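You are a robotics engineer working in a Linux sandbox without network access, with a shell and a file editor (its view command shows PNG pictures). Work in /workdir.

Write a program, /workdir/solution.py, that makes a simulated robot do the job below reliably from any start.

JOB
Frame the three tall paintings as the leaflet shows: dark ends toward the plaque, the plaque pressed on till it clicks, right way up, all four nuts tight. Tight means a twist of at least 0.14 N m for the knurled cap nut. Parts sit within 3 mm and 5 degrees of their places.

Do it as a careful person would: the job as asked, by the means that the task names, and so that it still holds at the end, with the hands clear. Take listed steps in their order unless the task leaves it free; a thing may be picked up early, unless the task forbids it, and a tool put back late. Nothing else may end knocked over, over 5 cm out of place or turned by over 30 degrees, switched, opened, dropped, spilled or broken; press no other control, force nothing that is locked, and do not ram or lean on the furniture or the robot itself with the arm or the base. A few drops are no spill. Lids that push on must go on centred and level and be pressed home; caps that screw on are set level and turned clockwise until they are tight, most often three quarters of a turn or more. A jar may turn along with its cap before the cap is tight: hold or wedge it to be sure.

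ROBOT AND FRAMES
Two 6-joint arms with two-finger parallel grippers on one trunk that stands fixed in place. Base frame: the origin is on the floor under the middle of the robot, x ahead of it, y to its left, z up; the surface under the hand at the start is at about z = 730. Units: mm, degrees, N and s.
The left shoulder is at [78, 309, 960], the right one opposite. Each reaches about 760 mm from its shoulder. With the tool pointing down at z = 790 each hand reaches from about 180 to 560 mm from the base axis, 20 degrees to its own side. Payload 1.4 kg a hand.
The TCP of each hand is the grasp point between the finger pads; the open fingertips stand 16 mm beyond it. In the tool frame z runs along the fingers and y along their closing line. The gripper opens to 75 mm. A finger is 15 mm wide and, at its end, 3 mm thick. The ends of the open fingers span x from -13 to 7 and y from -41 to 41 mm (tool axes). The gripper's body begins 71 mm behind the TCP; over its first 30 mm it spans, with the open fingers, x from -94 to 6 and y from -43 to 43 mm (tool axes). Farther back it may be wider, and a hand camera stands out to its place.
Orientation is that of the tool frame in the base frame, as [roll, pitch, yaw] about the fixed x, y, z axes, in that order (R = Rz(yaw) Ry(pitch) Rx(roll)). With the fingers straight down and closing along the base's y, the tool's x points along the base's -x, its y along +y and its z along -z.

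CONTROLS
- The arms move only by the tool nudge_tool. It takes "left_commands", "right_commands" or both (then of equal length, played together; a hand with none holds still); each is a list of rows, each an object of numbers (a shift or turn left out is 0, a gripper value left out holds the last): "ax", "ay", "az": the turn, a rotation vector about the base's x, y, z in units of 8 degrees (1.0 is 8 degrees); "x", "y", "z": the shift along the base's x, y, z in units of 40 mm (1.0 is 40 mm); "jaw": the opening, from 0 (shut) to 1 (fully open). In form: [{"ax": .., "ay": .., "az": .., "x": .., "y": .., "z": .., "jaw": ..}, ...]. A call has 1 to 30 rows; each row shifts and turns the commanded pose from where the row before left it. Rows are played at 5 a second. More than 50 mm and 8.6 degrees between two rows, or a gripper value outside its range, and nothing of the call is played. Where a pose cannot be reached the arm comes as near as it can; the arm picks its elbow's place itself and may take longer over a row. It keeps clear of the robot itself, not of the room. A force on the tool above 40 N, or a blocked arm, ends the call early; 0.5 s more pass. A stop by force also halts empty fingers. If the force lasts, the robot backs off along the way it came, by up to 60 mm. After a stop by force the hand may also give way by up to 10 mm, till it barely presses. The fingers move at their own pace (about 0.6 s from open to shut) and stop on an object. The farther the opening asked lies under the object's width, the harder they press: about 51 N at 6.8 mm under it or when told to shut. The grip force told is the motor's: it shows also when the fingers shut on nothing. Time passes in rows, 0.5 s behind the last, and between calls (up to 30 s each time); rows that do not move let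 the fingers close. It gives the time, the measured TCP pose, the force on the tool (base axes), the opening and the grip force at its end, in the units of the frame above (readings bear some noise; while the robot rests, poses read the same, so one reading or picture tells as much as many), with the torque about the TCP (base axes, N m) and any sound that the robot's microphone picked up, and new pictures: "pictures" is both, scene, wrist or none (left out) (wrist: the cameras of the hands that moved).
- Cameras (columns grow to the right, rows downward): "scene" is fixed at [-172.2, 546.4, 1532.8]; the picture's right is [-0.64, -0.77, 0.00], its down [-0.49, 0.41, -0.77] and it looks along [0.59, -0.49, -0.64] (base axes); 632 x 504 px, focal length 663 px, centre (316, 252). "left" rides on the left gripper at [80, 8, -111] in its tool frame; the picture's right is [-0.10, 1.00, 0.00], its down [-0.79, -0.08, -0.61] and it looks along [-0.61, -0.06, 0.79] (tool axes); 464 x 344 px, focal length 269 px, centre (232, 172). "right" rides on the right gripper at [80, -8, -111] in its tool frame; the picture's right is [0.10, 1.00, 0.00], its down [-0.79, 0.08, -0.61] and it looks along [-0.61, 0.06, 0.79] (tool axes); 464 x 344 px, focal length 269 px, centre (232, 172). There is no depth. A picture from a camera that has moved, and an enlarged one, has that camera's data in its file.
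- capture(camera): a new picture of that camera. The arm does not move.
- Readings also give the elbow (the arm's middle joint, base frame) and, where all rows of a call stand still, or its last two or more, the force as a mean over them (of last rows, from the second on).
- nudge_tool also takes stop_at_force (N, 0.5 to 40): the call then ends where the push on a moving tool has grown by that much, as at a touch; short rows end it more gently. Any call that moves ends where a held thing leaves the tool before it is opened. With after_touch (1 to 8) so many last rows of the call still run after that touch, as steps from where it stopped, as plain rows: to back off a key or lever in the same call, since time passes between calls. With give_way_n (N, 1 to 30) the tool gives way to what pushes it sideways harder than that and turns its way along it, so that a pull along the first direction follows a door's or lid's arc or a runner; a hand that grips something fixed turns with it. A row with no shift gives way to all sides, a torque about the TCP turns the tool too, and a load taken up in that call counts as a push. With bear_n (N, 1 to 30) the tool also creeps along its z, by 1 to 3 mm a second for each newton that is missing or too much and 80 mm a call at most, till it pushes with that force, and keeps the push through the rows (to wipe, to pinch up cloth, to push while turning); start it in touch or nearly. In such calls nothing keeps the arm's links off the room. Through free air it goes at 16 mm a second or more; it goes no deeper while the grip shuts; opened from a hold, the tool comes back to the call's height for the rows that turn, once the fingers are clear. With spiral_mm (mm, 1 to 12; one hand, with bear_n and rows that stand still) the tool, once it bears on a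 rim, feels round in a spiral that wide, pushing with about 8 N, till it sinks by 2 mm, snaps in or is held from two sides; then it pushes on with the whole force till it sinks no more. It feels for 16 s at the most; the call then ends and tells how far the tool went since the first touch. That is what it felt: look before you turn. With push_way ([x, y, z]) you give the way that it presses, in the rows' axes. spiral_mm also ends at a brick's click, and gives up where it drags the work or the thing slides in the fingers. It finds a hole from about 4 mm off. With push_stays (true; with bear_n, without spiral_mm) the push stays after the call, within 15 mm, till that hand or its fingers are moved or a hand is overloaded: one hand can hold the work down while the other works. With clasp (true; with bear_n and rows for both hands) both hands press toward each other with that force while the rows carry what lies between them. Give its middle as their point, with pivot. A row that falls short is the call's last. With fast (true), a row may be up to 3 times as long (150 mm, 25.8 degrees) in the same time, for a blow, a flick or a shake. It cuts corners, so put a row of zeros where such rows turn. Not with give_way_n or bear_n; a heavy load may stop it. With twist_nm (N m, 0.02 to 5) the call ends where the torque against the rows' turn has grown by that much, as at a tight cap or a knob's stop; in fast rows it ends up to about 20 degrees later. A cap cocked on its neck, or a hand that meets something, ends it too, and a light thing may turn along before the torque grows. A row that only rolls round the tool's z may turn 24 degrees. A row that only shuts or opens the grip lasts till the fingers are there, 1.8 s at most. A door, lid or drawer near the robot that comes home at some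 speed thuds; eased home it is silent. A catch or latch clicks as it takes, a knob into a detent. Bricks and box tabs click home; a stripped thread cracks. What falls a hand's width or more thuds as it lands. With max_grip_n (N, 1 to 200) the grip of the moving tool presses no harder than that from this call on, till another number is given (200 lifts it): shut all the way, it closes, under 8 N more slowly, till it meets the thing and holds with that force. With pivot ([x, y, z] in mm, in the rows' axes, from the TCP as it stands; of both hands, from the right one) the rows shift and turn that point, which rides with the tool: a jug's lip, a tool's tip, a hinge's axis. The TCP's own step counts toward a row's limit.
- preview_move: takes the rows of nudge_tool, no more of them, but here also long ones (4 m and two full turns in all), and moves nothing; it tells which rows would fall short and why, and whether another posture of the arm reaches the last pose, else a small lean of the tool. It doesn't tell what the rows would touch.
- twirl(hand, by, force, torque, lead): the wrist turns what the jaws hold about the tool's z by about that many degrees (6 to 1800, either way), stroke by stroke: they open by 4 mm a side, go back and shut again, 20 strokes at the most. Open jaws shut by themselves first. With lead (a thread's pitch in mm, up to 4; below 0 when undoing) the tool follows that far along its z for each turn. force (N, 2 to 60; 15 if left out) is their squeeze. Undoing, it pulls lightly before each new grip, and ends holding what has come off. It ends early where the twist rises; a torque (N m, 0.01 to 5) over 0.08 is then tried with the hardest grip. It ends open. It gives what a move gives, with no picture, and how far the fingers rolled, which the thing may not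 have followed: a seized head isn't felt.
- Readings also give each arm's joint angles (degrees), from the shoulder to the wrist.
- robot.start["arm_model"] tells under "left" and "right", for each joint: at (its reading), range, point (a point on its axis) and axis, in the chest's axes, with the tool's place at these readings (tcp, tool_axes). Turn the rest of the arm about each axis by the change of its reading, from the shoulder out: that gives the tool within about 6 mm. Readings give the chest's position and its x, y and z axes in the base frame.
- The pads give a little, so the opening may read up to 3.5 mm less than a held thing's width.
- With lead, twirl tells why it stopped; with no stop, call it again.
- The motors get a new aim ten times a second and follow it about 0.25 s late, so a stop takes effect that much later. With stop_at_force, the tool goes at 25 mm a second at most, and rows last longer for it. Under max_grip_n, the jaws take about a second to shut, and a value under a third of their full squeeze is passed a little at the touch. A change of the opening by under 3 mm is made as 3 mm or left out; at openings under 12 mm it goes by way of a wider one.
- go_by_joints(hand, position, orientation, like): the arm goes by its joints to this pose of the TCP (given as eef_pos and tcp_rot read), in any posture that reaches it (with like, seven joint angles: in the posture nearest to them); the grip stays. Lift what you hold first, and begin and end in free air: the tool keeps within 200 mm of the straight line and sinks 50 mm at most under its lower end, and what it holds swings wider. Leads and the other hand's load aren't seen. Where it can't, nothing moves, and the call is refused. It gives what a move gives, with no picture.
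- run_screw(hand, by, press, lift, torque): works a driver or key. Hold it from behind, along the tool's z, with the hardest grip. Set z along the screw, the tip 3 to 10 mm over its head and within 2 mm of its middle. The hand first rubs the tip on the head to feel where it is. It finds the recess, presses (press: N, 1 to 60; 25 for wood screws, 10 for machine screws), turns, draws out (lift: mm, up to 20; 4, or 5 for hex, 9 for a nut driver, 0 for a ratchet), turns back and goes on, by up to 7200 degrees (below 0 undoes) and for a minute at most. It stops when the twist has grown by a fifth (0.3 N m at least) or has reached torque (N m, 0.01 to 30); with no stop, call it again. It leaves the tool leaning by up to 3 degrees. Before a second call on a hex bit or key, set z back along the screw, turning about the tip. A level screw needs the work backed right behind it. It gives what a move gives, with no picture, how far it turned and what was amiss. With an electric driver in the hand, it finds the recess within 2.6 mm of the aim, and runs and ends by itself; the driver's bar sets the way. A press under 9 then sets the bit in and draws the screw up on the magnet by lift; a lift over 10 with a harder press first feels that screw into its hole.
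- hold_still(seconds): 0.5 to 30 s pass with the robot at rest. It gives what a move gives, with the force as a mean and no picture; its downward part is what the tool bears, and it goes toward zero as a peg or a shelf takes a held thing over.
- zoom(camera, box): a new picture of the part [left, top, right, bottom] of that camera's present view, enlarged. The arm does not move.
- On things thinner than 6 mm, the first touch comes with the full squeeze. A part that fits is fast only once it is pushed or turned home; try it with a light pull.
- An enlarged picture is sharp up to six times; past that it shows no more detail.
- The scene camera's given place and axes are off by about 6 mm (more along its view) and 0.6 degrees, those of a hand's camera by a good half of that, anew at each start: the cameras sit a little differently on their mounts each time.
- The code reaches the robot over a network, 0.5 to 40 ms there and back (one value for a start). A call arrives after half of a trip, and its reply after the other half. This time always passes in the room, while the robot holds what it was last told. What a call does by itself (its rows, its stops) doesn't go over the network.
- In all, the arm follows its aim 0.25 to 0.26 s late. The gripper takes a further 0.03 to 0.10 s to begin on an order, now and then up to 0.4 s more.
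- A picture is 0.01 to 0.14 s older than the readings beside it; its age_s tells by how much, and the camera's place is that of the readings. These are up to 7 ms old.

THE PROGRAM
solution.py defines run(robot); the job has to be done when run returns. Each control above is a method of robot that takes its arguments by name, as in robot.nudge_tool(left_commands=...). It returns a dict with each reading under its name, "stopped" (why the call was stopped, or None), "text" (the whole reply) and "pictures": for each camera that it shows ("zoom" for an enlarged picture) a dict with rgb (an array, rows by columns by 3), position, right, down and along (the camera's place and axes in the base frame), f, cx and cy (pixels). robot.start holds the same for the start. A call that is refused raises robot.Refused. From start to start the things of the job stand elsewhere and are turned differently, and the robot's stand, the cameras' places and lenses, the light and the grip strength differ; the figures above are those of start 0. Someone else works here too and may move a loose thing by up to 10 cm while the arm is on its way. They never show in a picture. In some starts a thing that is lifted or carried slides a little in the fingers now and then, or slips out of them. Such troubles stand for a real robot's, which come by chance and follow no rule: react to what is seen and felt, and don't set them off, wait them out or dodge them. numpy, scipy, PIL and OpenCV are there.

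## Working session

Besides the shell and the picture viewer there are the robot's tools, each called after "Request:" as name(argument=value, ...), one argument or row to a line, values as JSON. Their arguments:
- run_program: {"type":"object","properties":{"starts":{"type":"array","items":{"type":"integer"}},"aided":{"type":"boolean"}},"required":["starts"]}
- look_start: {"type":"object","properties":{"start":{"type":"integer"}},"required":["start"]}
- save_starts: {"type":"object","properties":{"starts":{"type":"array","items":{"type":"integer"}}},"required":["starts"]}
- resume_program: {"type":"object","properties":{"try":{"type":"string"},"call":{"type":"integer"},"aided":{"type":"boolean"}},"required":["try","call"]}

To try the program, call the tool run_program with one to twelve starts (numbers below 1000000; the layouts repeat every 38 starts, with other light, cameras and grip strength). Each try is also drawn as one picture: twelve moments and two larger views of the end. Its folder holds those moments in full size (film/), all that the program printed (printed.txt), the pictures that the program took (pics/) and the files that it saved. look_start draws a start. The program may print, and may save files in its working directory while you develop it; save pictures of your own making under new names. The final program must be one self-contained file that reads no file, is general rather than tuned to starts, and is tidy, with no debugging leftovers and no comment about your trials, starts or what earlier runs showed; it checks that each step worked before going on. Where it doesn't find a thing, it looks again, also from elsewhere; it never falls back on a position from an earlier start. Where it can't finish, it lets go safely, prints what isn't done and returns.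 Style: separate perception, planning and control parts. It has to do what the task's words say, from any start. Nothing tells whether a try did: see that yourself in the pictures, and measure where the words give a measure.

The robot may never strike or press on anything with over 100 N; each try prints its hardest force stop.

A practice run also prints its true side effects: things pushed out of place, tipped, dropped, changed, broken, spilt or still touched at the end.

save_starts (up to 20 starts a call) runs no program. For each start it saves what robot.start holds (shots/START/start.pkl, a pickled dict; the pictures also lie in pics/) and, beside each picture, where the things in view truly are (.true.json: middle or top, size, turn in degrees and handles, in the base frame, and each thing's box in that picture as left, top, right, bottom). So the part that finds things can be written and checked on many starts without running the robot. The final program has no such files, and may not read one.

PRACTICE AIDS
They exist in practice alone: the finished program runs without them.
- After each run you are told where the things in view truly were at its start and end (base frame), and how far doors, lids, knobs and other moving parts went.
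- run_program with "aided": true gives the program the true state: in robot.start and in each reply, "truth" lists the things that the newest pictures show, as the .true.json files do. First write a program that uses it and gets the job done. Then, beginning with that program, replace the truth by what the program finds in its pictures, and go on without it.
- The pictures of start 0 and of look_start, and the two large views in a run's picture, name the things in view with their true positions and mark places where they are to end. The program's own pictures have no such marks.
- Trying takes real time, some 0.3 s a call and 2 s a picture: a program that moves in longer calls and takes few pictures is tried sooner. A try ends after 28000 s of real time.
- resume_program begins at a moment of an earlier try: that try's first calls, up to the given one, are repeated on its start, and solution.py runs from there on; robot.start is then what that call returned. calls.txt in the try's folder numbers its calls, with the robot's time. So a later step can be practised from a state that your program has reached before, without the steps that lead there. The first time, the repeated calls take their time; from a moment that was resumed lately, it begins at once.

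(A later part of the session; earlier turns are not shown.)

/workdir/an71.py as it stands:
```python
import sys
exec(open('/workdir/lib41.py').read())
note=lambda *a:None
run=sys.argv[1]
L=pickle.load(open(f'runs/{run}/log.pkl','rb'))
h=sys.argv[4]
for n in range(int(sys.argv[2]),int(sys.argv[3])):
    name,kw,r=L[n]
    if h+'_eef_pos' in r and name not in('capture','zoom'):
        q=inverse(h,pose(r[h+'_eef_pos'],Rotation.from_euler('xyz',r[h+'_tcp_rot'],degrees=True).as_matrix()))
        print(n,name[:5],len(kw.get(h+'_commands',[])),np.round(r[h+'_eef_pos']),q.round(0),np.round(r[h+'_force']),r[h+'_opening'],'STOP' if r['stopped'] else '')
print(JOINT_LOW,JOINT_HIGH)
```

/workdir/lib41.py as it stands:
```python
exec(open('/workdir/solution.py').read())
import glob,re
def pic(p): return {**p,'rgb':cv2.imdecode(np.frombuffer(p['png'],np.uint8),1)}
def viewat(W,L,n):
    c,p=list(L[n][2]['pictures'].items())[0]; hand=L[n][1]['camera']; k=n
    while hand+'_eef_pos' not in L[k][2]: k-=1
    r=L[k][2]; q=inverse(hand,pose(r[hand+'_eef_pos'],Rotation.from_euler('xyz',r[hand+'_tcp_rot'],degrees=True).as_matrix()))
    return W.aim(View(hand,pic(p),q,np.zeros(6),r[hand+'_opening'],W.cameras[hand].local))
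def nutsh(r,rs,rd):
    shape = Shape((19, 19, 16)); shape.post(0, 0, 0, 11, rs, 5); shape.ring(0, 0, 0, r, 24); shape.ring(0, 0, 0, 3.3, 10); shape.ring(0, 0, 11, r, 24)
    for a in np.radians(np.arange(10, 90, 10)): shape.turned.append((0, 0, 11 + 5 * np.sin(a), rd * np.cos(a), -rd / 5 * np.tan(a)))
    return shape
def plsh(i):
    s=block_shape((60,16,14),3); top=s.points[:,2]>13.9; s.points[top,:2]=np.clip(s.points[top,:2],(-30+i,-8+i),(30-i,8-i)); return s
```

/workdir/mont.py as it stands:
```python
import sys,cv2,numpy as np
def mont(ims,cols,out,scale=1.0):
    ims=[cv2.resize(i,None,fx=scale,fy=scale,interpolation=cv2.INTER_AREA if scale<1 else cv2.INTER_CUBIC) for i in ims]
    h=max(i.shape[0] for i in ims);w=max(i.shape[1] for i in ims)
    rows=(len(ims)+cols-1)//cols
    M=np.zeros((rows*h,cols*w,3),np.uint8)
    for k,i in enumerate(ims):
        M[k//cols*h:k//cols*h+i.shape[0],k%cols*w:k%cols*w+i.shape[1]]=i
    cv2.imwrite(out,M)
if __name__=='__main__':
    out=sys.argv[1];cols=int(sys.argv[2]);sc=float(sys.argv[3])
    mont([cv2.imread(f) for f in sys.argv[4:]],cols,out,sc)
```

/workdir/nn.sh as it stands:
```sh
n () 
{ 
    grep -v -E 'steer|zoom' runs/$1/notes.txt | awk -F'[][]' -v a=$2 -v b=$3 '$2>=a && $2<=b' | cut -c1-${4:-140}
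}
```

```bash
cd /workdir && source nn.sh; n 035_start106 560 1000 170 | grep -v -E 'follow' | cut -c1-150 | head -130
```

```text
[580] lifted 0.59  [-0.02  0.61  1.82  0.08]
[585] over 0.46 [-0.55 -2.8  47.8  -0.86 -0.84  0.6 ] [0.47 1.08 2.53 0.06]
[587] align 0.47 [ 0.15 -2.44 41.93 -0.56 -0.69  0.22] [0.71 1.31 2.89 0.07]
[592] align 0.55 [ 0.18  0.31 37.29 -0.26 -0.68 -0.08] [0.91 1.58 3.2  0.08]
[595] align 0.56 [ 0.06  1.75 37.69 -0.02 -0.79  0.12] [1.12 1.8  3.48 0.09]
[598] align 0.56 [-0.63  1.61 37.86 -0.2  -0.52 -0.01] [1.3  2.   3.68 0.1 ]
[600] landed 0.56 [ 0.17  0.23 34.67 -0.55 -0.98 -0.16] [1.59 2.39 4.03 0.1 ]
[602] shaken 0.56 [ 3.73  0.26 32.09 -0.44 -2.44 -0.19] [1.89 2.77 4.44 0.1 ]
[602] RETRY
[607] align 0.56 [-0.4   0.07 36.36 -0.66 -0.42 -0.07] [2.1  2.99 4.75 0.11]
[612] align 0.58 [-0.36  0.76 37.39 -0.41 -0.59  0.19] [2.23 3.03 4.89 0.11]
[617] align 0.58 [-0.53  1.42 37.25 -0.33 -0.63  0.09] [2.29 3.   4.94 0.12]
[619] landed 0.57 [-0.27  1.02 36.32 -0.41 -0.89  0.15] [2.36 2.94 5.   0.12]
[621] shaken 0.55 [ 3.26  1.66 34.26 -0.42 -1.86  0.19] [2.37 2.83 4.89 0.12]
[621] RETRY
[626] align 0.58 [-0.12  1.54 38.41 -0.49 -0.93 -0.32] [2.48 2.9  5.06 0.13]
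[629] align 0.58 [-0.71  0.39 38.43 -0.63 -0.27 -0.22] [2.52 2.88 5.1  0.13]
[632] align 0.57 [-1.57  1.59 39.39 -0.42  0.04  0.18] [2.59 2.89 5.19 0.13]
[634] landed 0.57 [-1.34  1.18 38.29 -0.57 -0.14  0.2 ] [2.65 2.88 5.25 0.14]
[636] shaken 0.56 [ 2.87  1.71 35.69 -0.59 -1.48  0.22] [2.7  2.84 5.3  0.14]
[636] RETRY
[641] align 0.56 [ 3.26  1.78 37.99 -0.82 -0.41  0.04] [2.76 2.85 5.37 0.15]
[646] align 0.56 [ 2.71  1.12 37.96 -0.88 -0.33  0.07] [2.79 2.84 5.39 0.15]
[651] align 0.57 [ 2.92  0.35 37.54 -0.99 -0.26 -0.13] [2.84 2.85 5.47 0.16]
[656] align 0.56 [ 2.98  0.81 38.24 -0.89 -0.25  0.09] [2.87 2.83 5.49 0.16]
[658] landed 0.57 [ 3.14  0.17 36.97 -1.07 -0.56  0.03] [2.95 2.93 5.63 0.16]
[660] shaken 0.55 [ 5.26  0.44 35.41 -0.77 -1.82  0.09] [3.02 2.98 5.74 0.17]
[660] RETRY
[665] align 0.56 [ 4.5  -0.28 35.35 -0.88 -1.62  0.08] [3.01 2.91 5.69 0.17]
[670] align 0.56 [ 4.08  0.13 36.25 -0.9  -1.46  0.33] [3.03 2.86 5.7  0.18]
[675] align 0.56 [ 3.14 -0.39 36.09 -1.01 -1.21  0.11] [3.07 2.88 5.76 0.18]
[680] align 0.55 [ 2.92  0.25 37.01 -0.91 -1.07  0.29] [3.08 2.88 5.77 0.19]
[682] landed 0.54 [ 2.7  -0.73 35.79 -1.01 -1.22  0.3 ] [3.05 2.81 5.71 0.19]
[684] shaken 0.54 [ 3.29 -1.28 33.81 -0.86 -2.38  0.54] [3.14 2.95 5.84 0.2 ]
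[684] RETRY
[689] align 0.57 [-0.04  1.2  39.36 -0.57 -0.47 -0.08] [3.14 2.94 5.84 0.2 ]
[691] align 0.56 [-2.16  1.34 38.93 -0.65 -0.14 -0.07] [3.22 3.02 5.95 0.21]
[693] landed 0.58 [-1.67  1.23 38.31 -0.6  -0.64 -0.01] [3.35 3.16 6.17 0.22]
[695] shaken 0.57 [ 2.09  1.56 35.45 -0.55 -2.01 -0.01] [3.33 3.11 6.15 0.22]
[695] RETRY
[700] align 0.56 [ 1.88  1.3  36.38 -0.56 -1.56 -0.02] [3.28 3.03 6.07 0.22]
[705] align 0.56 [ 1.51  1.3  36.38 -0.69 -1.48 -0.13] [3.27 3.03 6.04 0.22]
[710] align 0.55 [ 1.14  0.41 36.78 -0.78 -1.24  0.15] [3.24 3.02 5.99 0.22]
[715] align 0.56 [ 0.59  0.77 36.86 -0.8  -1.14 -0.16] [3.26 3.05 6.04 0.22]
[717] landed 0.56 [ 0.62  0.55 36.24 -0.82 -1.52 -0.06] [3.29 3.11 6.13 0.23]
[719] shaken 0.55 [ 3.19  0.65 33.25 -0.71 -2.97  0.05] [3.27 3.1  6.06 0.23]
[719] RETRY
[724] align 0.57 [-1.42  0.77 39.25 -0.78 -0.48  0.13] [3.41 3.25 6.29 0.23]
[729] align 0.57 [-2.61  0.24 39.46 -0.87 -0.14  0.46] [3.44 3.24 6.32 0.24]
[734] align 0.56 [-1.73  0.34 38.93 -0.9  -0.47  0.26] [3.48 3.24 6.37 0.24]
[739] align 0.56 [-1.13  0.15 38.64 -0.9  -0.56  0.21] [3.47 3.21 6.35 0.24]
[741] landed 0.57 [-0.97 -0.13 37.77 -0.92 -0.96  0.29] [3.45 3.14 6.32 0.24]
[743] shaken 0.57 [ 2.82  1.14 34.95 -0.73 -2.43  0.2 ] [3.49 3.18 6.44 0.25]
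[743] RETRY
[743] SETBACK the long rail won't go on
[753] set down [-0.67 -1.99  4.24  0.09 -0.34 -0.03]
[771] examine long rail [358.43 134.88 744.11] 1.45 1 0.64 0.67 1.14 [360.36 133.99 728.85]
[775] examine long rail [358.6  134.92 743.35] 1.46 2 0.65 0.66 1.18 [360.52 134.7  728.59]
[775]    ground long rail [-1.35 -0.04  1.46]
[775] ===== long rail right True 1.59 32.0 -8 [ 511.86 -145.43  740.26] 0.03
[800] lifted 0.61  [1.16 3.89 2.56 0.17]
[805] over 0.52 [-0.4  -1.78 46.58 -0.78 -1.25  0.25] [1.71 4.66 3.52 0.18]
[807] align 0.53 [-0.25 -2.44 40.24 -0.8  -0.77  0.12] [1.94 4.86 3.83 0.19]
[810] align 0.54 [ 1.07  0.81 35.94 -0.49 -0.37 -0.31] [2.16 5.11 4.13 0.19]
[812] align 0.56 [ 0.05  0.87 37.19 -0.29 -0.37  0.16] [2.36 5.29 4.39 0.2 ]
[814] landed 0.57 [ 0.47  0.5  35.75 -0.46 -0.98  0.25] [2.73 5.74 4.88 0.2 ]
[816] shaken 0.57 [ 1.8  -0.17 32.71 -0.49 -2.49  0.25] [3.08 6.14 5.37 0.2 ]
[816] RETRY
[821] align 0.57 [ 0.21  2.26 38.3  -0.17 -0.03 -0.02] [3.19 6.13 5.47 0.2 ]
[823] align 0.58 [-0.43  2.03 38.62 -0.29  0.1  -0.01] [3.26 6.1  5.54 0.2 ]
[825] landed 0.58 [-0.33  1.95 38.32 -0.31 -0.18  0.05] [3.36 6.11 5.65 0.2 ]
[827] shaken 0.56 [ 3.24  2.62 35.49 -0.17 -1.51  0.19] [3.46 6.12 5.71 0.2 ]
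[827] RETRY
[832] align 0.56 [ 2.6   1.54 36.19 -0.29 -1.29  0.18] [3.47 6.07 5.71 0.2 ]
[837] align 0.56 [ 2.64  1.46 36.3  -0.43 -1.25  0.13] [3.51 6.06 5.77 0.19]
[842] align 0.56 [ 2.32  1.26 36.52 -0.56 -1.22  0.11] [3.55 6.03 5.84 0.19]
[847] align 0.56 [ 1.87  1.22 36.51 -0.6  -1.13 -0.02] [3.58 5.98 5.86 0.19]
[849] landed 0.56 [ 1.97  1.1  36.16 -0.6  -1.4   0.02] [3.65 6.02 5.95 0.19]
[851] shaken 0.55 [ 3.18  0.92 34.   -0.5  -2.62  0.22] [3.79 6.15 6.15 0.19]
[851] RETRY
[856] align 0.57 [ 2.67  0.98 35.37 -0.82 -1.69 -0.02] [3.97 6.46 6.53 0.19]
[861] align 0.58 [ 1.   -1.14 36.33 -1.18 -1.19  0.06] [4.06 6.61 6.7  0.2 ]
[866] align 0.58 [ 0.85 -1.05 36.4  -1.21 -1.11  0.07] [4.1  6.67 6.79 0.2 ]
[871] align 0.59 [ 0.65 -0.78 36.56 -1.13 -0.97 -0.03] [4.12 6.7  6.83 0.2 ]
[873] landed 0.57 [ 0.38 -1.2  33.7  -1.25 -2.17  0.12] [4.6  7.58 7.77 0.21]
[875] shaken 0.57 [ 1.07 -1.66 31.5  -1.13 -3.54  0.34] [4.84 8.02 8.25 0.21]
[875] RETRY
[880] align 0.51 [ 0.38 -0.58 36.9  -1.31 -0.83  0.31] [4.92 8.2  8.47 0.21]
[885] align 0.51 [-0.23 -0.69 36.64 -1.31 -0.77  0.15] [4.94 8.25 8.57 0.22]
[890] align 0.51 [-0.64 -0.63 36.84 -1.19 -0.76  0.21] [4.91 8.25 8.6  0.22]
[895] align 0.51 [-1.07 -0.63 36.84 -1.18 -0.66  0.21] [4.88 8.27 8.63 0.22]
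[897] landed 0.5 [-0.89 -0.87 35.86 -1.21 -1.13  0.31] [4.97 8.47 8.83 0.23]
[899] shaken 0.56 [ 0.55 -1.41 33.37 -1.11 -2.46  0.44] [5.08 8.59 8.99 0.23]
[899] RETRY
[904] align 0.53 [-1.04  1.13 39.26 -1.    0.02  0.01] [5.07 8.55 8.99 0.24]
[909] align 0.53 [-1.09  2.41 39.13 -0.71  0.01 -0.12] [5.03 8.5  8.97 0.25]
[911] landed 0.53 [-1.14  1.99 35.23 -0.85 -1.69 -0.05] [ 5.89  9.9  10.39  0.26]
[913] shaken 0.56 [-0.49  1.84 31.68 -0.83 -3.65  0.24] [ 6.48 10.78 11.37  0.27]
[913] RETRY
[918] align 0.52 [-1.33 -0.71 37.94 -1.76 -0.53 -0.33] [ 6.41 10.69 11.37  0.27]
[923] align 0.51 [-2.34  0.08 38.23 -1.48 -0.19 -0.07] [ 6.41 10.63 11.39  0.28]
[928] align 0.51 [-2.04 -0.07 37.97 -1.48 -0.4  -0.14] [ 6.43 10.57 11.42  0.28]
[930] landed 0.51 [-1.97 -0.45 34.92 -1.71 -1.6  -0.17] [ 7.2  11.62 12.6   0.3 ]
[932] shaken 0.53 [-0.58 -0.88 32.42 -1.6  -2.91  0.1 ] [ 7.19 11.7  12.75  0.3 ]
[932] RETRY
[937] align 0.5 [ 1.05 -0.48 37.83 -1.6  -0.14  0.15] [ 7.3  11.74 12.91  0.31]
[942] align 0.49 [ 0.92  1.02 38.46 -1.3  -0.24  0.33] [ 7.35 11.74 12.98  0.32]
[947] align 0.5 [ 1.36  0.78 38.09 -1.33 -0.39  0.22] [ 7.41 11.74 13.05  0.32]
[949] landed 0.5 [ 1.46  0.83 37.9  -1.34 -0.63  0.29] [ 7.52 11.74 13.19  0.33]
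[951] shaken 0.49 [ 2.14  0.75 36.17 -1.39 -1.73  0.56] [ 7.64 11.72 13.37  0.34]
[951] RETRY
[951] SETBACK the long rail won't go on
[962] set down [ 1.54  0.58  4.21  0.52 -0.22 -0.3 ]
[980] examine long rail [522.33 263.82 750.18] 0.61 1 0.65 0.68 0.98 [523.97 263.37 734.83]
[984] examine long rail [522.12 263.92 750.16] 0.54 2 0.72 0.72 1.02 [522.17 264.31 738.53]
[984]    ground long rail [-0.16  0.5   0.19]
[984] ===== long rail left False 4.8 32.0 -16 [ 434.12 -146.2   763.32] 0.03
[1000] lifted 0.73  [-1.55  0.3  -0.73 -0.25]
```

```bash
cd /workdir && cat src/exp20.py; sed -n 1,101p src/dev_main.py; cat src/d_world.py
```

```text
_fill=Job.fill
def fill(self,slot):
    try: done=_fill(self,slot)
    except (ValueError,IndexError): note(traceback.format_exc()); raise
    if done: checkpoint(self,'tight' if slot.kind=='nut' else slot.kind); REC.save()
    return done
Job.fill=fill
_near=Job.bring_board_near
def near(self):
    if not getattr(self,'stocked',0): self.stocked=1; note('stock',True,len(self.world.things)); checkpoint(self,'stock')
    done=_near(self)
    if done: checkpoint(self,'slid')
    return done
Job.bring_board_near=near
def run(robot):
    global REC,JOB,CAP
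    try:
        if robot.start['time']>100:
            REC=Rec(robot,505); JOB=job=restore('/workdir/runs/033_start97/ck_473.pkl'); CAP=robot.start['time']+900
            job.arms.command=job.arms.tool.joints; job.arms.read(robot.start); job.arms.sync(job.arms.tool.joints); job.retire()
            job.persist(job.fill,SLOTS[job.filled],tries=12)
        else:
            REC=Rec(robot); JOB=job=Job(REC); job.work()
        job.retire(); wrong=job.inspect(); job.retire()
        note('ALL DONE' if not wrong else 'GAVE UP',wrong)
    except BaseException: note(traceback.format_exc())
    REC.save()
import os, time, pickle, traceback
np.set_printoptions(precision=2,suppress=True,linewidth=200)
REC=None; CAP=4300
def note(*a):
    with open('notes.txt','a') as f: print(f'[{REC.n}]',*[round(float(x),2) if isinstance(x,(float,np.floating)) else x for x in a],file=f)
KNOWN=('left_','right_','chest','time','truth')
class Rec:
    def __init__(self, robot, n=0):
        self.robot=robot; self.start=robot.start; self.Refused=robot.Refused; self.n=n; self.log={n:('start',{},self.slim(robot.start))}
    def slim(self,r):
        out={k:v for k,v in r.items() if k not in('pictures','arm_model')}
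        out['pictures']={c:{**{k:v for k,v in p.items() if k!='rgb'},'png':cv2.imencode('.jpg',p['rgb'],[1,95,cv2.IMWRITE_JPEG_SAMPLING_FACTOR,cv2.IMWRITE_JPEG_SAMPLING_FACTOR_444])[1].tobytes()} for c,p in (r.get('pictures') or {}).items()}
        return out
    def __getattr__(self,name):
        if name.startswith('__'): raise AttributeError(name)
        f=getattr(self.robot,name)
        def call(**kw):
            try: r=f(**kw)
            except self.Refused as e: note('!! REFUSED',name,e); raise
            if r.get('time',0)>CAP: raise SystemExit('time cap')
            self.n+=1; self.log[self.n]=(name,kw,self.slim(r))
            m=[l for l in r['text'].split('\n') if l and not l.startswith(KNOWN) and 'allow a turn' not in l and '.png' not in l and l!='taken']
            if name!='zoom' and (r.get('stopped') or m): note('!!',name,r.get('stopped'),m)
            return r
        return call
    def save(self): pickle.dump(self.log,open('log.pkl','wb'))
OWN=('left_','right_','chest','time','truth')
class Rec:
    def __init__(self, robot, n=0):
        self.robot=robot; self.start=robot.start; self.Refused=robot.Refused; self.n=n; self.log={n:('start',{},self.slim(robot.start))}
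    def slim(self,r):
        out={k:v for k,v in r.items() if k not in('pictures','arm_model')}
        out['pictures']={c:{**{k:v for k,v in p.items() if k!='rgb'},'png':cv2.imencode('.jpg',p['rgb'],[1,95,cv2.IMWRITE_JPEG_SAMPLING_FACTOR,cv2.IMWRITE_JPEG_SAMPLING_FACTOR_444])[1].tobytes()} for c,p in (r.get('pictures') or {}).items()}
        return out
    def __getattr__(self,name):
        if name.startswith('__'): raise AttributeError(name)
        f=getattr(self.robot,name)
        def call(**kw):
            try: r=f(**kw)
            except self.Refused as e: note('!! REFUSED',name,e); raise
            if r.get('time',0)>CAP: raise SystemExit('time cap')
            self.n+=1; self.log[self.n]=(name,kw,self.slim(r))
            m=[l for l in r['text'].split('\n') if l and not l.startswith(KNOWN) and 'allow a turn' not in l and '.png' not in l and l!='taken']
            if name!='zoom' and (r.get('stopped') or m): note('!!',name,r.get('stopped'),m)
            return r
        return call
    def save(self): pickle.dump(self.log,open('log.pkl','wb'))
import io
class Pk(pickle.Pickler):
    def persistent_id(self,o):
        if isinstance(o,Rec): return 'REC'
        if isinstance(o,type) and globals().get(o.__name__) is o and o.__name__ in OWN: return o.__name__
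    def reducer_override(self,o):
        if type(o).__name__ in OWN and not isinstance(o,(tuple,type)): return make,(type(o).__name__,),vars(o)
        if o is make: return str,('MAKE',)
        return NotImplemented
OWN=('Job','Lookout','Fitter','Arms','World','Frame','Thing','Tool','Shape','View')
def checkpoint(job,tag):
    import sys,types
    m=sys.modules.setdefault('devmod',types.ModuleType('devmod'))
    for k in OWN+('Slot','Grasp','Leg'): globals()[k].__module__='devmod'; setattr(m,k,globals()[k])
    robot,job.arms.robot=job.arms.robot,None; reply,job.arms.reply=job.arms.reply,None
    mis,job.mishaps=job.mishaps,None
    pickle.dump(job,open(f'ck_{REC.n}.pkl','wb')); job.mishaps=mis; job.arms.robot=robot; job.arms.reply=reply; note('CHECKPOINT',tag,'t',reply['time'],'cpu',time.process_time())
def restore(path):
    import sys,types
    m=sys.modules.setdefault('devmod',types.ModuleType('devmod'))
    for k in OWN+('Slot','Grasp','Leg'): globals()[k].__module__='devmod'; setattr(m,k,globals()[k])
    job=pickle.load(open(path,'rb')); job.arms.robot=REC
    for t in job.world.things:
        for k,v in (('tried',[]),('relayed',False),('sought',False),('fitted',t in getattr(job,'fitted',[]))): vars(t).setdefault(k,v)
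    vars(job.world).setdefault('table',IN_REACH)
    vars(job.world).setdefault('bare',np.zeros(MAP_X.shape,bool)); vars(job).setdefault('filled',len(getattr(job,'fitted',[])))
    job.mishaps=(Setback,REC.Refused,ValueError,IndexError) if REC else (Setback,)
    return job
OVER={}
_absorb=World.absorb
def absorb(self,views,things,**o):
    r=_absorb(self,views,things,**o)
    if len(views)==1 and REC:
        v=views[0]; OVER[REC.n]=[visible_edges(v,t.shape,t.T,self.bodies(t))[0] for t in things] if self.aim2(v) else None
    return r
def aim2(self,v):
    v.T=self.tools[v.hand].true_pose(v.joints,v.lag)@self.cameras[v.hand].local; return True
World.absorb=absorb; World.aim2=aim2
_save=Rec.save
def save(self): _save(self); pickle.dump(OVER,open('over.pkl','wb'))
Rec.save=save

import sys
_watch,_hold,_fit=Lookout.watch,Fitter.check_hold,Fitter.fit
LAST=[None,None]
def watch(self,*a,**k): LAST[0]=r=_watch(self,*a,**k); return r
def check_hold(self):
    f=sys._getframe(1); tag=f.f_code.co_name
    if tag=='feel_pivot': tag={'land':'landed','went_on':'shaken','lower':'sink'}[f.f_back.f_code.co_name]
    tag={'land':'align','pick':'lifted','fit':'over'}.get(tag,tag); thing=self.held
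    try: _hold(self)
    finally: note(tag,LAST[0],offset(self.world,thing,LAST[1]) if tag not in('lifted','hand_over') else '',step_between(inv(self.grasp.local),thing.local)[[0,2,4,5]])
def fit(self,slot,goal): LAST[1]=nearest_place(self.world,slot,goal); return _fit(self,slot,goal)
Lookout.watch,Fitter.check_hold,Fitter.fit=watch,check_hold,fit


# ======================================================================
# Perception: one Kalman filter over the errors of both arms and the poses of all things
# ======================================================================

# A joint's error has four causes: a fixed offset, sag under the hand's weight, give under the motor's torque and a
# rest that is new at each pose. Usual values and spreads, in degrees:
JOINT_ERRORS = np.array([(0, 0.4, 0, 0, 0, 0), (0, 0, 0.15, 0.5, 0.1, 0),
                         (-0.29, -0.07, -0.04, -0.1, -0.25, -0.14), (0, 0, 0, 0, 0, 0)])
JOINT_SPREAD = np.array([(1.2, 2, 2.8, 2.8, 2, 3), (0.01, 0.2, 0.25, 0.4, 0.3, 0.01),
                         (0.12, 0.04, 0.08, 0.07, 0.1, 0.07), (0.08, 0.07, 0.07, 0.1, 0.1, 0.1)])
STAND_TILT = {'left': (0.27, -0.7, 0), 'right': (-0.27, -0.7, 0)}
STAND_SPREAD = np.array([4.0, 3.0, 2.5, 0.25, 0.35, 0.01])
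MOUNT_SPREAD = np.array([3.0, 3.0, 3.0, 0.3, 0.3, 0.3])


def least_match(kind):
    """The share of its edges that must be found to be sure of a thing. Brass mirrors what is around it."""
    return 0.33 if kind in ('nut', 'plaque') else 0.45


def match_of(tally):
    """The share of edge points that matched; None where hardly any showed."""
    return tally[0] / tally[1] if tally[1] >= 20 else None


def lever(F, T):
    """Takes a step of the pose F into the step of the pose T that is fixed to it."""
    G = np.eye(6)
    G[:3, 3:] = np.radians(np.cross(np.eye(3), T[:3, 3] - F[:3, 3]).T)
    return G


def both(R):
    return np.kron(np.eye(2), R)


class Frame:
    """A pose that hangs on a parent: a hand, the board or, for None, the room."""

    def __init__(self, parent, local, columns):
        self.parent, self.local, self.columns = parent, local, columns

    def locate(self, n):
        F, G = self.parent.locate(n) if self.parent else (np.eye(4), np.zeros((6, n)))
        T = F @ self.local
        G = lever(F, T) @ G
        G[:, self.columns] += both(F[:3, :3])
        return T, G

    @property
    def T(self):
        return self.parent.T @ self.local if self.parent else self.local

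    def correct(self, change):
        self.local = moved(self.local, change)


class Thing(Frame):
    """The board or a part. It keeps the grasps tried on it where it lies, and whether it was searched for or set down."""

    def __init__(self, kind, local, columns):
        super().__init__(None, local, columns)
        self.kind, self.tried, self.sought, self.relayed, self.fitted = kind, [], False, False, False

    @property
    def shape(self):
        return SHAPES[self.kind]

    @property
    def middle(self):
        return apply(self.T, EZ * self.shape.size[2] / 2)

    def doubt(self, spread, about=None):
        """The covariance of a step of this spread in the thing's own frame, or in the frame about (in its parent's)."""
        about = self.local if about is None else about
        G = lever(about, self.local) @ both(about[:3, :3])
        return G @ np.diag(np.square(spread)) @ G.T

    def slack(self):
        """The covariance of a move that it may have made unseen: in the fingers, on the board or over the table."""
        spin = self.kind != 'nut'
        if isinstance(self.parent, Tool):
            return self.doubt((2.5, 0.3, 2.5, 0.5, 5, 0.5 * spin), PAD)
        if self.fitted:
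            return self.doubt((0.8, 0.8, 0.8, 0.4, 0.3, 0.3 * spin))
        if self.parent:
            return self.doubt((1.5, 1.5, 4, 2, 2, 1) if spin else (0.6, 0.6, 3, 1.5, 1.5, 0))
        return self.doubt((4, 4, 0, 0, 0, 3 * spin), pose(self.middle))


class Tool:
    """Where a hand truly is, given its arm's joint readings and how far these lag behind the command."""

    def __init__(self, hand, stand, columns):
        self.hand, self.stand, self.columns = hand, stand, columns
        self.errors = JOINT_ERRORS.copy()
        self.joints, self.lag = np.zeros(6), np.zeros(6)

    def causes(self, q, lag):
        J = jacobian(self.hand, q)
        weight_at = forward(self.hand, q)[:3, :3] @ (-35, 0, -110)
        load = -(np.degrees(J[2]) + np.cross(J[3:].T, weight_at)[:, 2]) / 100
        return np.array([np.ones(6), load, np.clip(lag, -4, 4), np.ones(6)])

    def footing(self):
        return self.stand.T @ pose(-BASES[self.hand])

    def true_pose(self, q, lag):
        return self.footing() @ forward(self.hand, q + (self.errors * self.causes(q, lag)).sum(0))

    def rough_reading_for(self, T):
        return inverse(self.hand, inv(self.footing()) @ T) - self.errors[0]

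    def reading_for(self, T):
        """The joint readings at which the hand truly has the pose T."""
        q = self.rough_reading_for(T)
        return q - (self.errors * self.causes(q, np.zeros(6)))[1:].sum(0)

    def locate(self, n):
        F, G = self.stand.locate(n)
        T, causes = self.T, self.causes(self.joints, self.lag)
        J = jacobian(self.hand, self.angles)
        G = lever(F, T) @ G
        G[:, self.columns] = np.hstack([J * cause for cause in causes])
        return T, G

    @property
    def angles(self):
        return self.joints + (self.errors * self.causes(self.joints, self.lag)).sum(0)

    @property
    def T(self):
        return self.true_pose(self.joints, self.lag)

    def correct(self, change):
        self.errors += change.reshape(4, 6)


class World:
    def __init__(self):
        self.cov = np.zeros((0, 0))
        self.stands = {hand: Frame(None, pose(BASES[hand], rot(STAND_TILT[hand])), self.allot(STAND_SPREAD))
                       for hand in BASES}
        self.tools = {hand: Tool(hand, stand, self.allot(JOINT_SPREAD.ravel())) for hand, stand in self.stands.items()}
        self.cameras = {hand: Frame(tool, camera_in_tool(hand), self.allot(MOUNT_SPREAD))
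                        for hand, tool in self.tools.items()}
        self.things, self.fixtures, self.casts = [], {}, {}
        self.table, self.bare = None, None
        self.board = self.add('board', flat_pose(0, 0, 0), np.ones(6))

    def allot(self, spread):
        n = len(self.cov)
        self.cov = block_diag(self.cov, np.diag(np.square(spread)))
        return np.arange(n, len(self.cov))

    def forget(self, columns, cov):
        self.cov[columns], self.cov[:, columns] = 0, 0
        self.cov[np.ix_(columns, columns)] = cov

    def add(self, kind, T, spread):
        thing = Thing(kind, T, self.allot(spread))
        self.put(thing, None, T, spread)
        self.things.append(thing)
        return thing

    def loose_parts(self):
        return [thing for thing in self.things[1:] if thing.parent is None]

    def assembly(self):
        """The board and what has been fitted to it."""
        return [self.board] + [thing for thing in self.things if thing.parent is self.board]

    def whole(self, thing):
        """A thing's shape with all that sits on it, and the bodies of all else."""
        riders, shape = [other for other in self.things if other.parent is thing], Shape(thing.shape.size)
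        for part, T in [(thing.shape, np.eye(4))] + [(rider.shape, rider.local) for rider in riders]:
            shape.attach(part, T)
        return shape, [(other.shape, other.T) for other in self.things if other is not thing and other not in riders]

    def put(self, thing, parent, local, spread, about=None):
        """Hangs thing on parent, with that doubt about its pose there."""
        thing.parent, thing.local = parent, local
        self.forget(thing.columns, thing.doubt(spread, about))

    def loosen(self, thing, cov):
        self.cov[np.ix_(thing.columns, thing.columns)] += cov

    def bodies(self, but=None):
        return [(thing.shape, thing.T) for thing in self.things if thing is not but]

    def fit_mount(self, views):
        """Finds the camera's place on a hand from the open fingers, which alone stay sharp in the mean of its views."""
        hand, camera = views[0].hand, self.cameras[views[0].hand]
        mean = copy.copy(views[0])
        mean.rgb, mean.T = np.mean([view.rgb for view in views], axis=0), camera_in_tool(hand)
        mean.clear = np.ones_like(mean.clear)
        G = lever(mean.T, np.eye(4))
        fit = fit_edges([mean], open_hand_shape(hand), np.eye(4), G @ np.diag(MOUNT_SPREAD ** 2) @ G.T, [])
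        if fit.match > 0.55:
            camera.local = inv(fit.T) @ mean.T
            G = np.linalg.inv(G)
            self.forget(camera.columns, G @ (fit.cov + np.diag([0.3, 0.15, 0.3, 0.1, 0.1, 0.1]) ** 2) @ G.T)
            for view in views:
                view.mask_hand(camera.local)

    def aim(self, view):
        tool = self.tools[view.hand]
        tool.errors[3] = 0
        view.T = tool.true_pose(view.joints, view.lag) @ self.cameras[view.hand].local
        return view

    def enter(self, view):
        """Makes view the one that the next observations come from."""
        tool = self.tools[view.hand]
        tool.joints, tool.lag, tool.errors[3] = view.joints, view.lag, 0
        self.forget(tool.columns[18:], np.diag(JOINT_SPREAD[3] ** 2))
        self.cov[tool.columns[:6], tool.columns[:6]] += 0.01 ** 2

    def correct(self, change):
        self.cov = (self.cov + self.cov.T) / 2
        for part in [*self.stands.values(), *self.tools.values(), *self.cameras.values(), *self.things]:
            part.correct(change[part.columns])

    def constrain(self, thing, step, spread):
        """Takes in that a thing's middle truly lies a step from where it was thought to be, within spread."""
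        T, G = thing.locate(len(self.cov))
        G = lever(T, pose(thing.middle)) @ G
        gain = self.cov @ G.T @ np.linalg.inv(G @ self.cov @ G.T + np.diag(np.square(spread)))
        self.cov = self.cov - gain @ G @ self.cov
        self.correct(gain @ step)

    def observe(self, view, thing, least=None, restless=False):
        """Fits thing, which may have moved if restless, in the entered view. A good match corrects the filter."""
        n, least = len(self.cov), least or least_match(thing.kind)
        view.T, eye = self.cameras[view.hand].locate(n)
        T, G = thing.locate(n)
        G = G - lever(view.T, T) @ eye
        turn, ray = np.degrees(0.25 / thing.shape.size[0]), np.r_[thing.middle - view.T[:3, 3], 0, 0, 0]
        # Half a pixel's error in its outline makes a thing seem nearer or farther.
        ray *= np.linalg.norm(ray) / view.f / thing.shape.size[0]
        doubt = G @ self.cov @ G.T + np.diag(np.square([0.12, 0.12, 0.2, 2 * turn, 2 * turn, turn])) + np.outer(ray, ray)
        fit = fit_edges([view], thing.shape, T, doubt, self.bodies(thing))
        if restless and not thing.fitted and fit.match < 0.8 and fit.count >= 20:
            wider = doubt + G[:, thing.columns] @ thing.slack() @ G[:, thing.columns].T
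            shape, others = self.whole(thing)
            near, far = (fit_edges([view], shape, T, cov, others) for cov in (doubt, wider))
            if far.match > max(near.match + 0.05 + 5 / max(near.count, 1), least + 0.1) and far.count > 0.7 * near.count:
                note('   jumped', thing.kind, near.match, far.match, step_between(T, far.T))
                self.loosen(thing, thing.slack())
                fit, doubt = far, wider
        if fit.match >= least and fit.count >= 12:
            gain = self.cov @ G.T @ np.linalg.inv(doubt)
            self.cov = self.cov - gain @ (doubt - fit.cov) @ gain.T
            self.correct(gain @ step_between(T, fit.T))
        return fit

    def absorb(self, views, things, **options):
        """Observes the things in all views. Returns for each thing how many of its edge points matched and showed."""
        present = [(tool, tool.joints, tool.lag) for tool in self.tools.values()]
        tallies, joints = np.zeros((len(things), 2)), None
        for view in views:
            if view.joints is not joints:
                self.enter(view)
            joints = view.joints
            for tally, thing in zip(tallies, things):
                fit = self.observe(view, thing, **options)
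                tally += fit.match * fit.count, fit.count
        for tool, joints, lag in present:
            tool.joints, tool.lag = joints, lag
        return tallies
```

```bash
cd /workdir && source nn.sh; grep -E 'board|=====|SETBACK|CHECKPOINT' runs/035_start106/notes.txt | cut -c1-150 | head -60; python3 an71.py 035_start106 626 640 right | cut -c1-200
```

```text
[97] CHECKPOINT stock t 102.6 cpu 25.95
[97] board [ 545.21 -125.11  730.03] -88.49 [-122.72  -20.44   -0.03    0.01   -0.01    0.  ]
[127] board [ 420.59 -146.7   730.  ] -89.81 [-0.74 -3.84  0.    0.    0.   -0.  ]
[127] CHECKPOINT slid t 170.3 cpu 26.56
[131] ===== cleat right True 0.73 50.0 0 [431.17 -82.74 740.01] 0.01
[178] CHECKPOINT cleat t 230.2 cpu 28.69
[182] ===== cleat right True 0.73 50.0 0 [ 431.02 -146.46  740.12] 0.01
[225] CHECKPOINT cleat t 287.3 cpu 30.91
[229] ===== cleat right True 0.73 50.0 0 [ 431.46 -210.25  740.18] 0.02
[271] CHECKPOINT cleat t 341.0 cpu 32.68
[275] ===== orange painting right True 1.63 64.0 -24 [430.53 -82.61 747.19] 0.03
[321] CHECKPOINT orange painting t 403.3 cpu 35.29
[329] ===== pink painting right True 2.51 64.0 -32 [ 431.03 -146.7   747.24] 0.02
[376] CHECKPOINT pink painting t 472.9 cpu 38.56
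[380] ===== blue painting right True 1.53 64.0 -24 [ 431.66 -210.33  747.26] 0.02
[427] CHECKPOINT blue painting t 534.4 cpu 40.57
[432] ===== plaque right True 2.28 30.0 0 [ 355.59 -146.8   740.28] 0.03
[497] CHECKPOINT plaque t 615.0 cpu 43.63
[514] ===== long rail left False 3.41 32.0 0 [362. 136. 730.] 0.0
[557] ===== long rail right True 0.66 32.0 -8 [ 511.32 -145.5   740.26] 0.03
[743] SETBACK the long rail won't go on
[775] ===== long rail right True 1.59 32.0 -8 [ 511.86 -145.43  740.26] 0.03
[951] SETBACK the long rail won't go on
[984] ===== long rail left False 4.8 32.0 -16 [ 434.12 -146.2   763.32] 0.03
[1026] ===== long rail right True 0.75 32.0 -8 [ 512.77 -145.5   740.27] 0.04
[1081] CHECKPOINT long rail t 1379.9 cpu 77.0
[1098] ===== long rail left True 0.47 32.0 -8 [ 332.09 -147.83  740.37] 0.05
[1227] SETBACK the long rail has slid too far in the fingers
[1264] ===== long rail left True 1.44 32.0 0 [ 331.04 -146.85  740.33] 0.07
[1369] SETBACK the long rail doesn't sit well in the fingers
[1410] ===== long rail left True 2.34 32.0 -8 [ 330.8  -147.22  740.34] 0.07
[1537] CHECKPOINT long rail t 1979.8 cpu 102.92
[1549] ===== short rail right True 4.01 32.0 -32 [ 422.22 -256.2   740.39] 0.06
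[1603] CHECKPOINT short rail t 2063.6 cpu 109.13
[1616] ===== short rail left True 0.59 32.0 -8 [419.95 -36.94 740.27] 0.04
[1668] CHECKPOINT short rail t 2140.7 cpu 113.75
[1678] ===== nut right True 1.75 33.0 -24 [ 510.52 -256.03  765.11] 0.04
[1950] CHECKPOINT tight t 2551.4 cpu 127.32
[1965] ===== nut left True 0.75 33.0 -8 [329.58 -36.37 765.13] 0.02
[2268] CHECKPOINT tight t 3006.4 cpu 142.7
[2278] ===== nut left True 1.88 33.0 -24 [510.98 -37.91 764.99] 0.03
[2653] CHECKPOINT tight t 3537.5 cpu 156.7
[2668] ===== nut left False 4.58 33.0 -32 [442.   40.  737.9] 0.0
[2719] ===== nut right True 1.09 33.0 -16 [ 329.39 -252.18  765.15] 0.04
[2985] CHECKPOINT tight t 4003.7 cpu 175.04
627 nudge 5 [ 505. -225.  805.] [10. 52. 69. 61. 12. 78.] [ 0. -0. -0.] 17.1 
628 nudge 5 [ 506. -226.  805.] [10. 52. 69. 61. 13. 78.] [1. 1. 1.] 17.1 
630 nudge 5 [ 507. -226.  805.] [10. 52. 69. 61. 13. 79.] [-2. -1.  0.] 17.1 
631 nudge 5 [ 506. -225.  805.] [10. 52. 69. 61. 13. 79.] [2. 1. 0.] 17.1 
633 nudge 5 [ 506. -226.  804.] [10. 52. 69. 61. 13. 79.] [-6.  0.  5.] 17.1 
635 nudge 12 [ 506. -229.  802.] [10. 52. 68. 62. 12. 79.] [-6. -1.  4.] 17.1 
637 nudge 6 [ 506. -229.  803.] [10. 52. 68. 62. 12. 79.] [0. 1. 2.] 17.1 
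638 nudge 5 [ 507. -230.  804.] [ 9. 52. 68. 62. 13. 79.] [2. 1. 1.] 17.1 
639 nudge 5 [ 506. -230.  804.] [10. 52. 68. 62. 13. 79.] [ 2.  0. -0.] 17.1 
[-100.  -40.   22.  -84.  -80. -115.] [100. 110. 170.  84.  80. 115.]
```

```bash
cd /workdir && Z=2 python3 pv.py 035_start106 634 634o 636 636o; cat pv.py | head -30
```

```text
import sys,pickle,cv2,numpy as np,os
from mont import mont
run=sys.argv[1];L=pickle.load(open(f'/workdir/runs/{run}/log.pkl','rb'));ims=[]
O=pickle.load(open(f'/workdir/runs/{run}/over.pkl','rb')) if os.path.exists(f'/workdir/runs/{run}/over.pkl') else {}
crop=os.environ.get('CROP');crop=eval(crop) if crop else None;Z=float(os.environ.get('Z',1))
for a in sys.argv[2:]:
    n=int(a.rstrip('o'))
    while not L[n][2].get('pictures'):n-=1
    for c,p in L[n][2]['pictures'].items():
        im=cv2.imdecode(np.frombuffer(p['png'],np.uint8),1)[...,::-1].copy();im=(255*(im/255.)**.75).astype(np.uint8)
        im=cv2.resize(im,None,fx=Z,fy=Z,interpolation=cv2.INTER_CUBIC)
        if a.endswith('o'):
            for k,uv in enumerate(O.get(n) or []):
                for u in uv: cv2.circle(im,tuple(((u+.5)*Z-.5).round().astype(int)),1 if Z>1.9 else 0,[(0,255,0),(0,255,255),(255,0,255),(255,255,0)][k%4],-1)
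        if crop: im=im[int(crop[1]*Z):int(crop[3]*Z),int(crop[0]*Z):int(crop[2]*Z)].copy()
        cv2.putText(im,str(n),(5,18),0,.6,(0,255,255),2);ims.append(im)
mont(ims,min(int(os.environ.get('N',3)),len(ims)),'/workdir/v/a.png',1.0)
```

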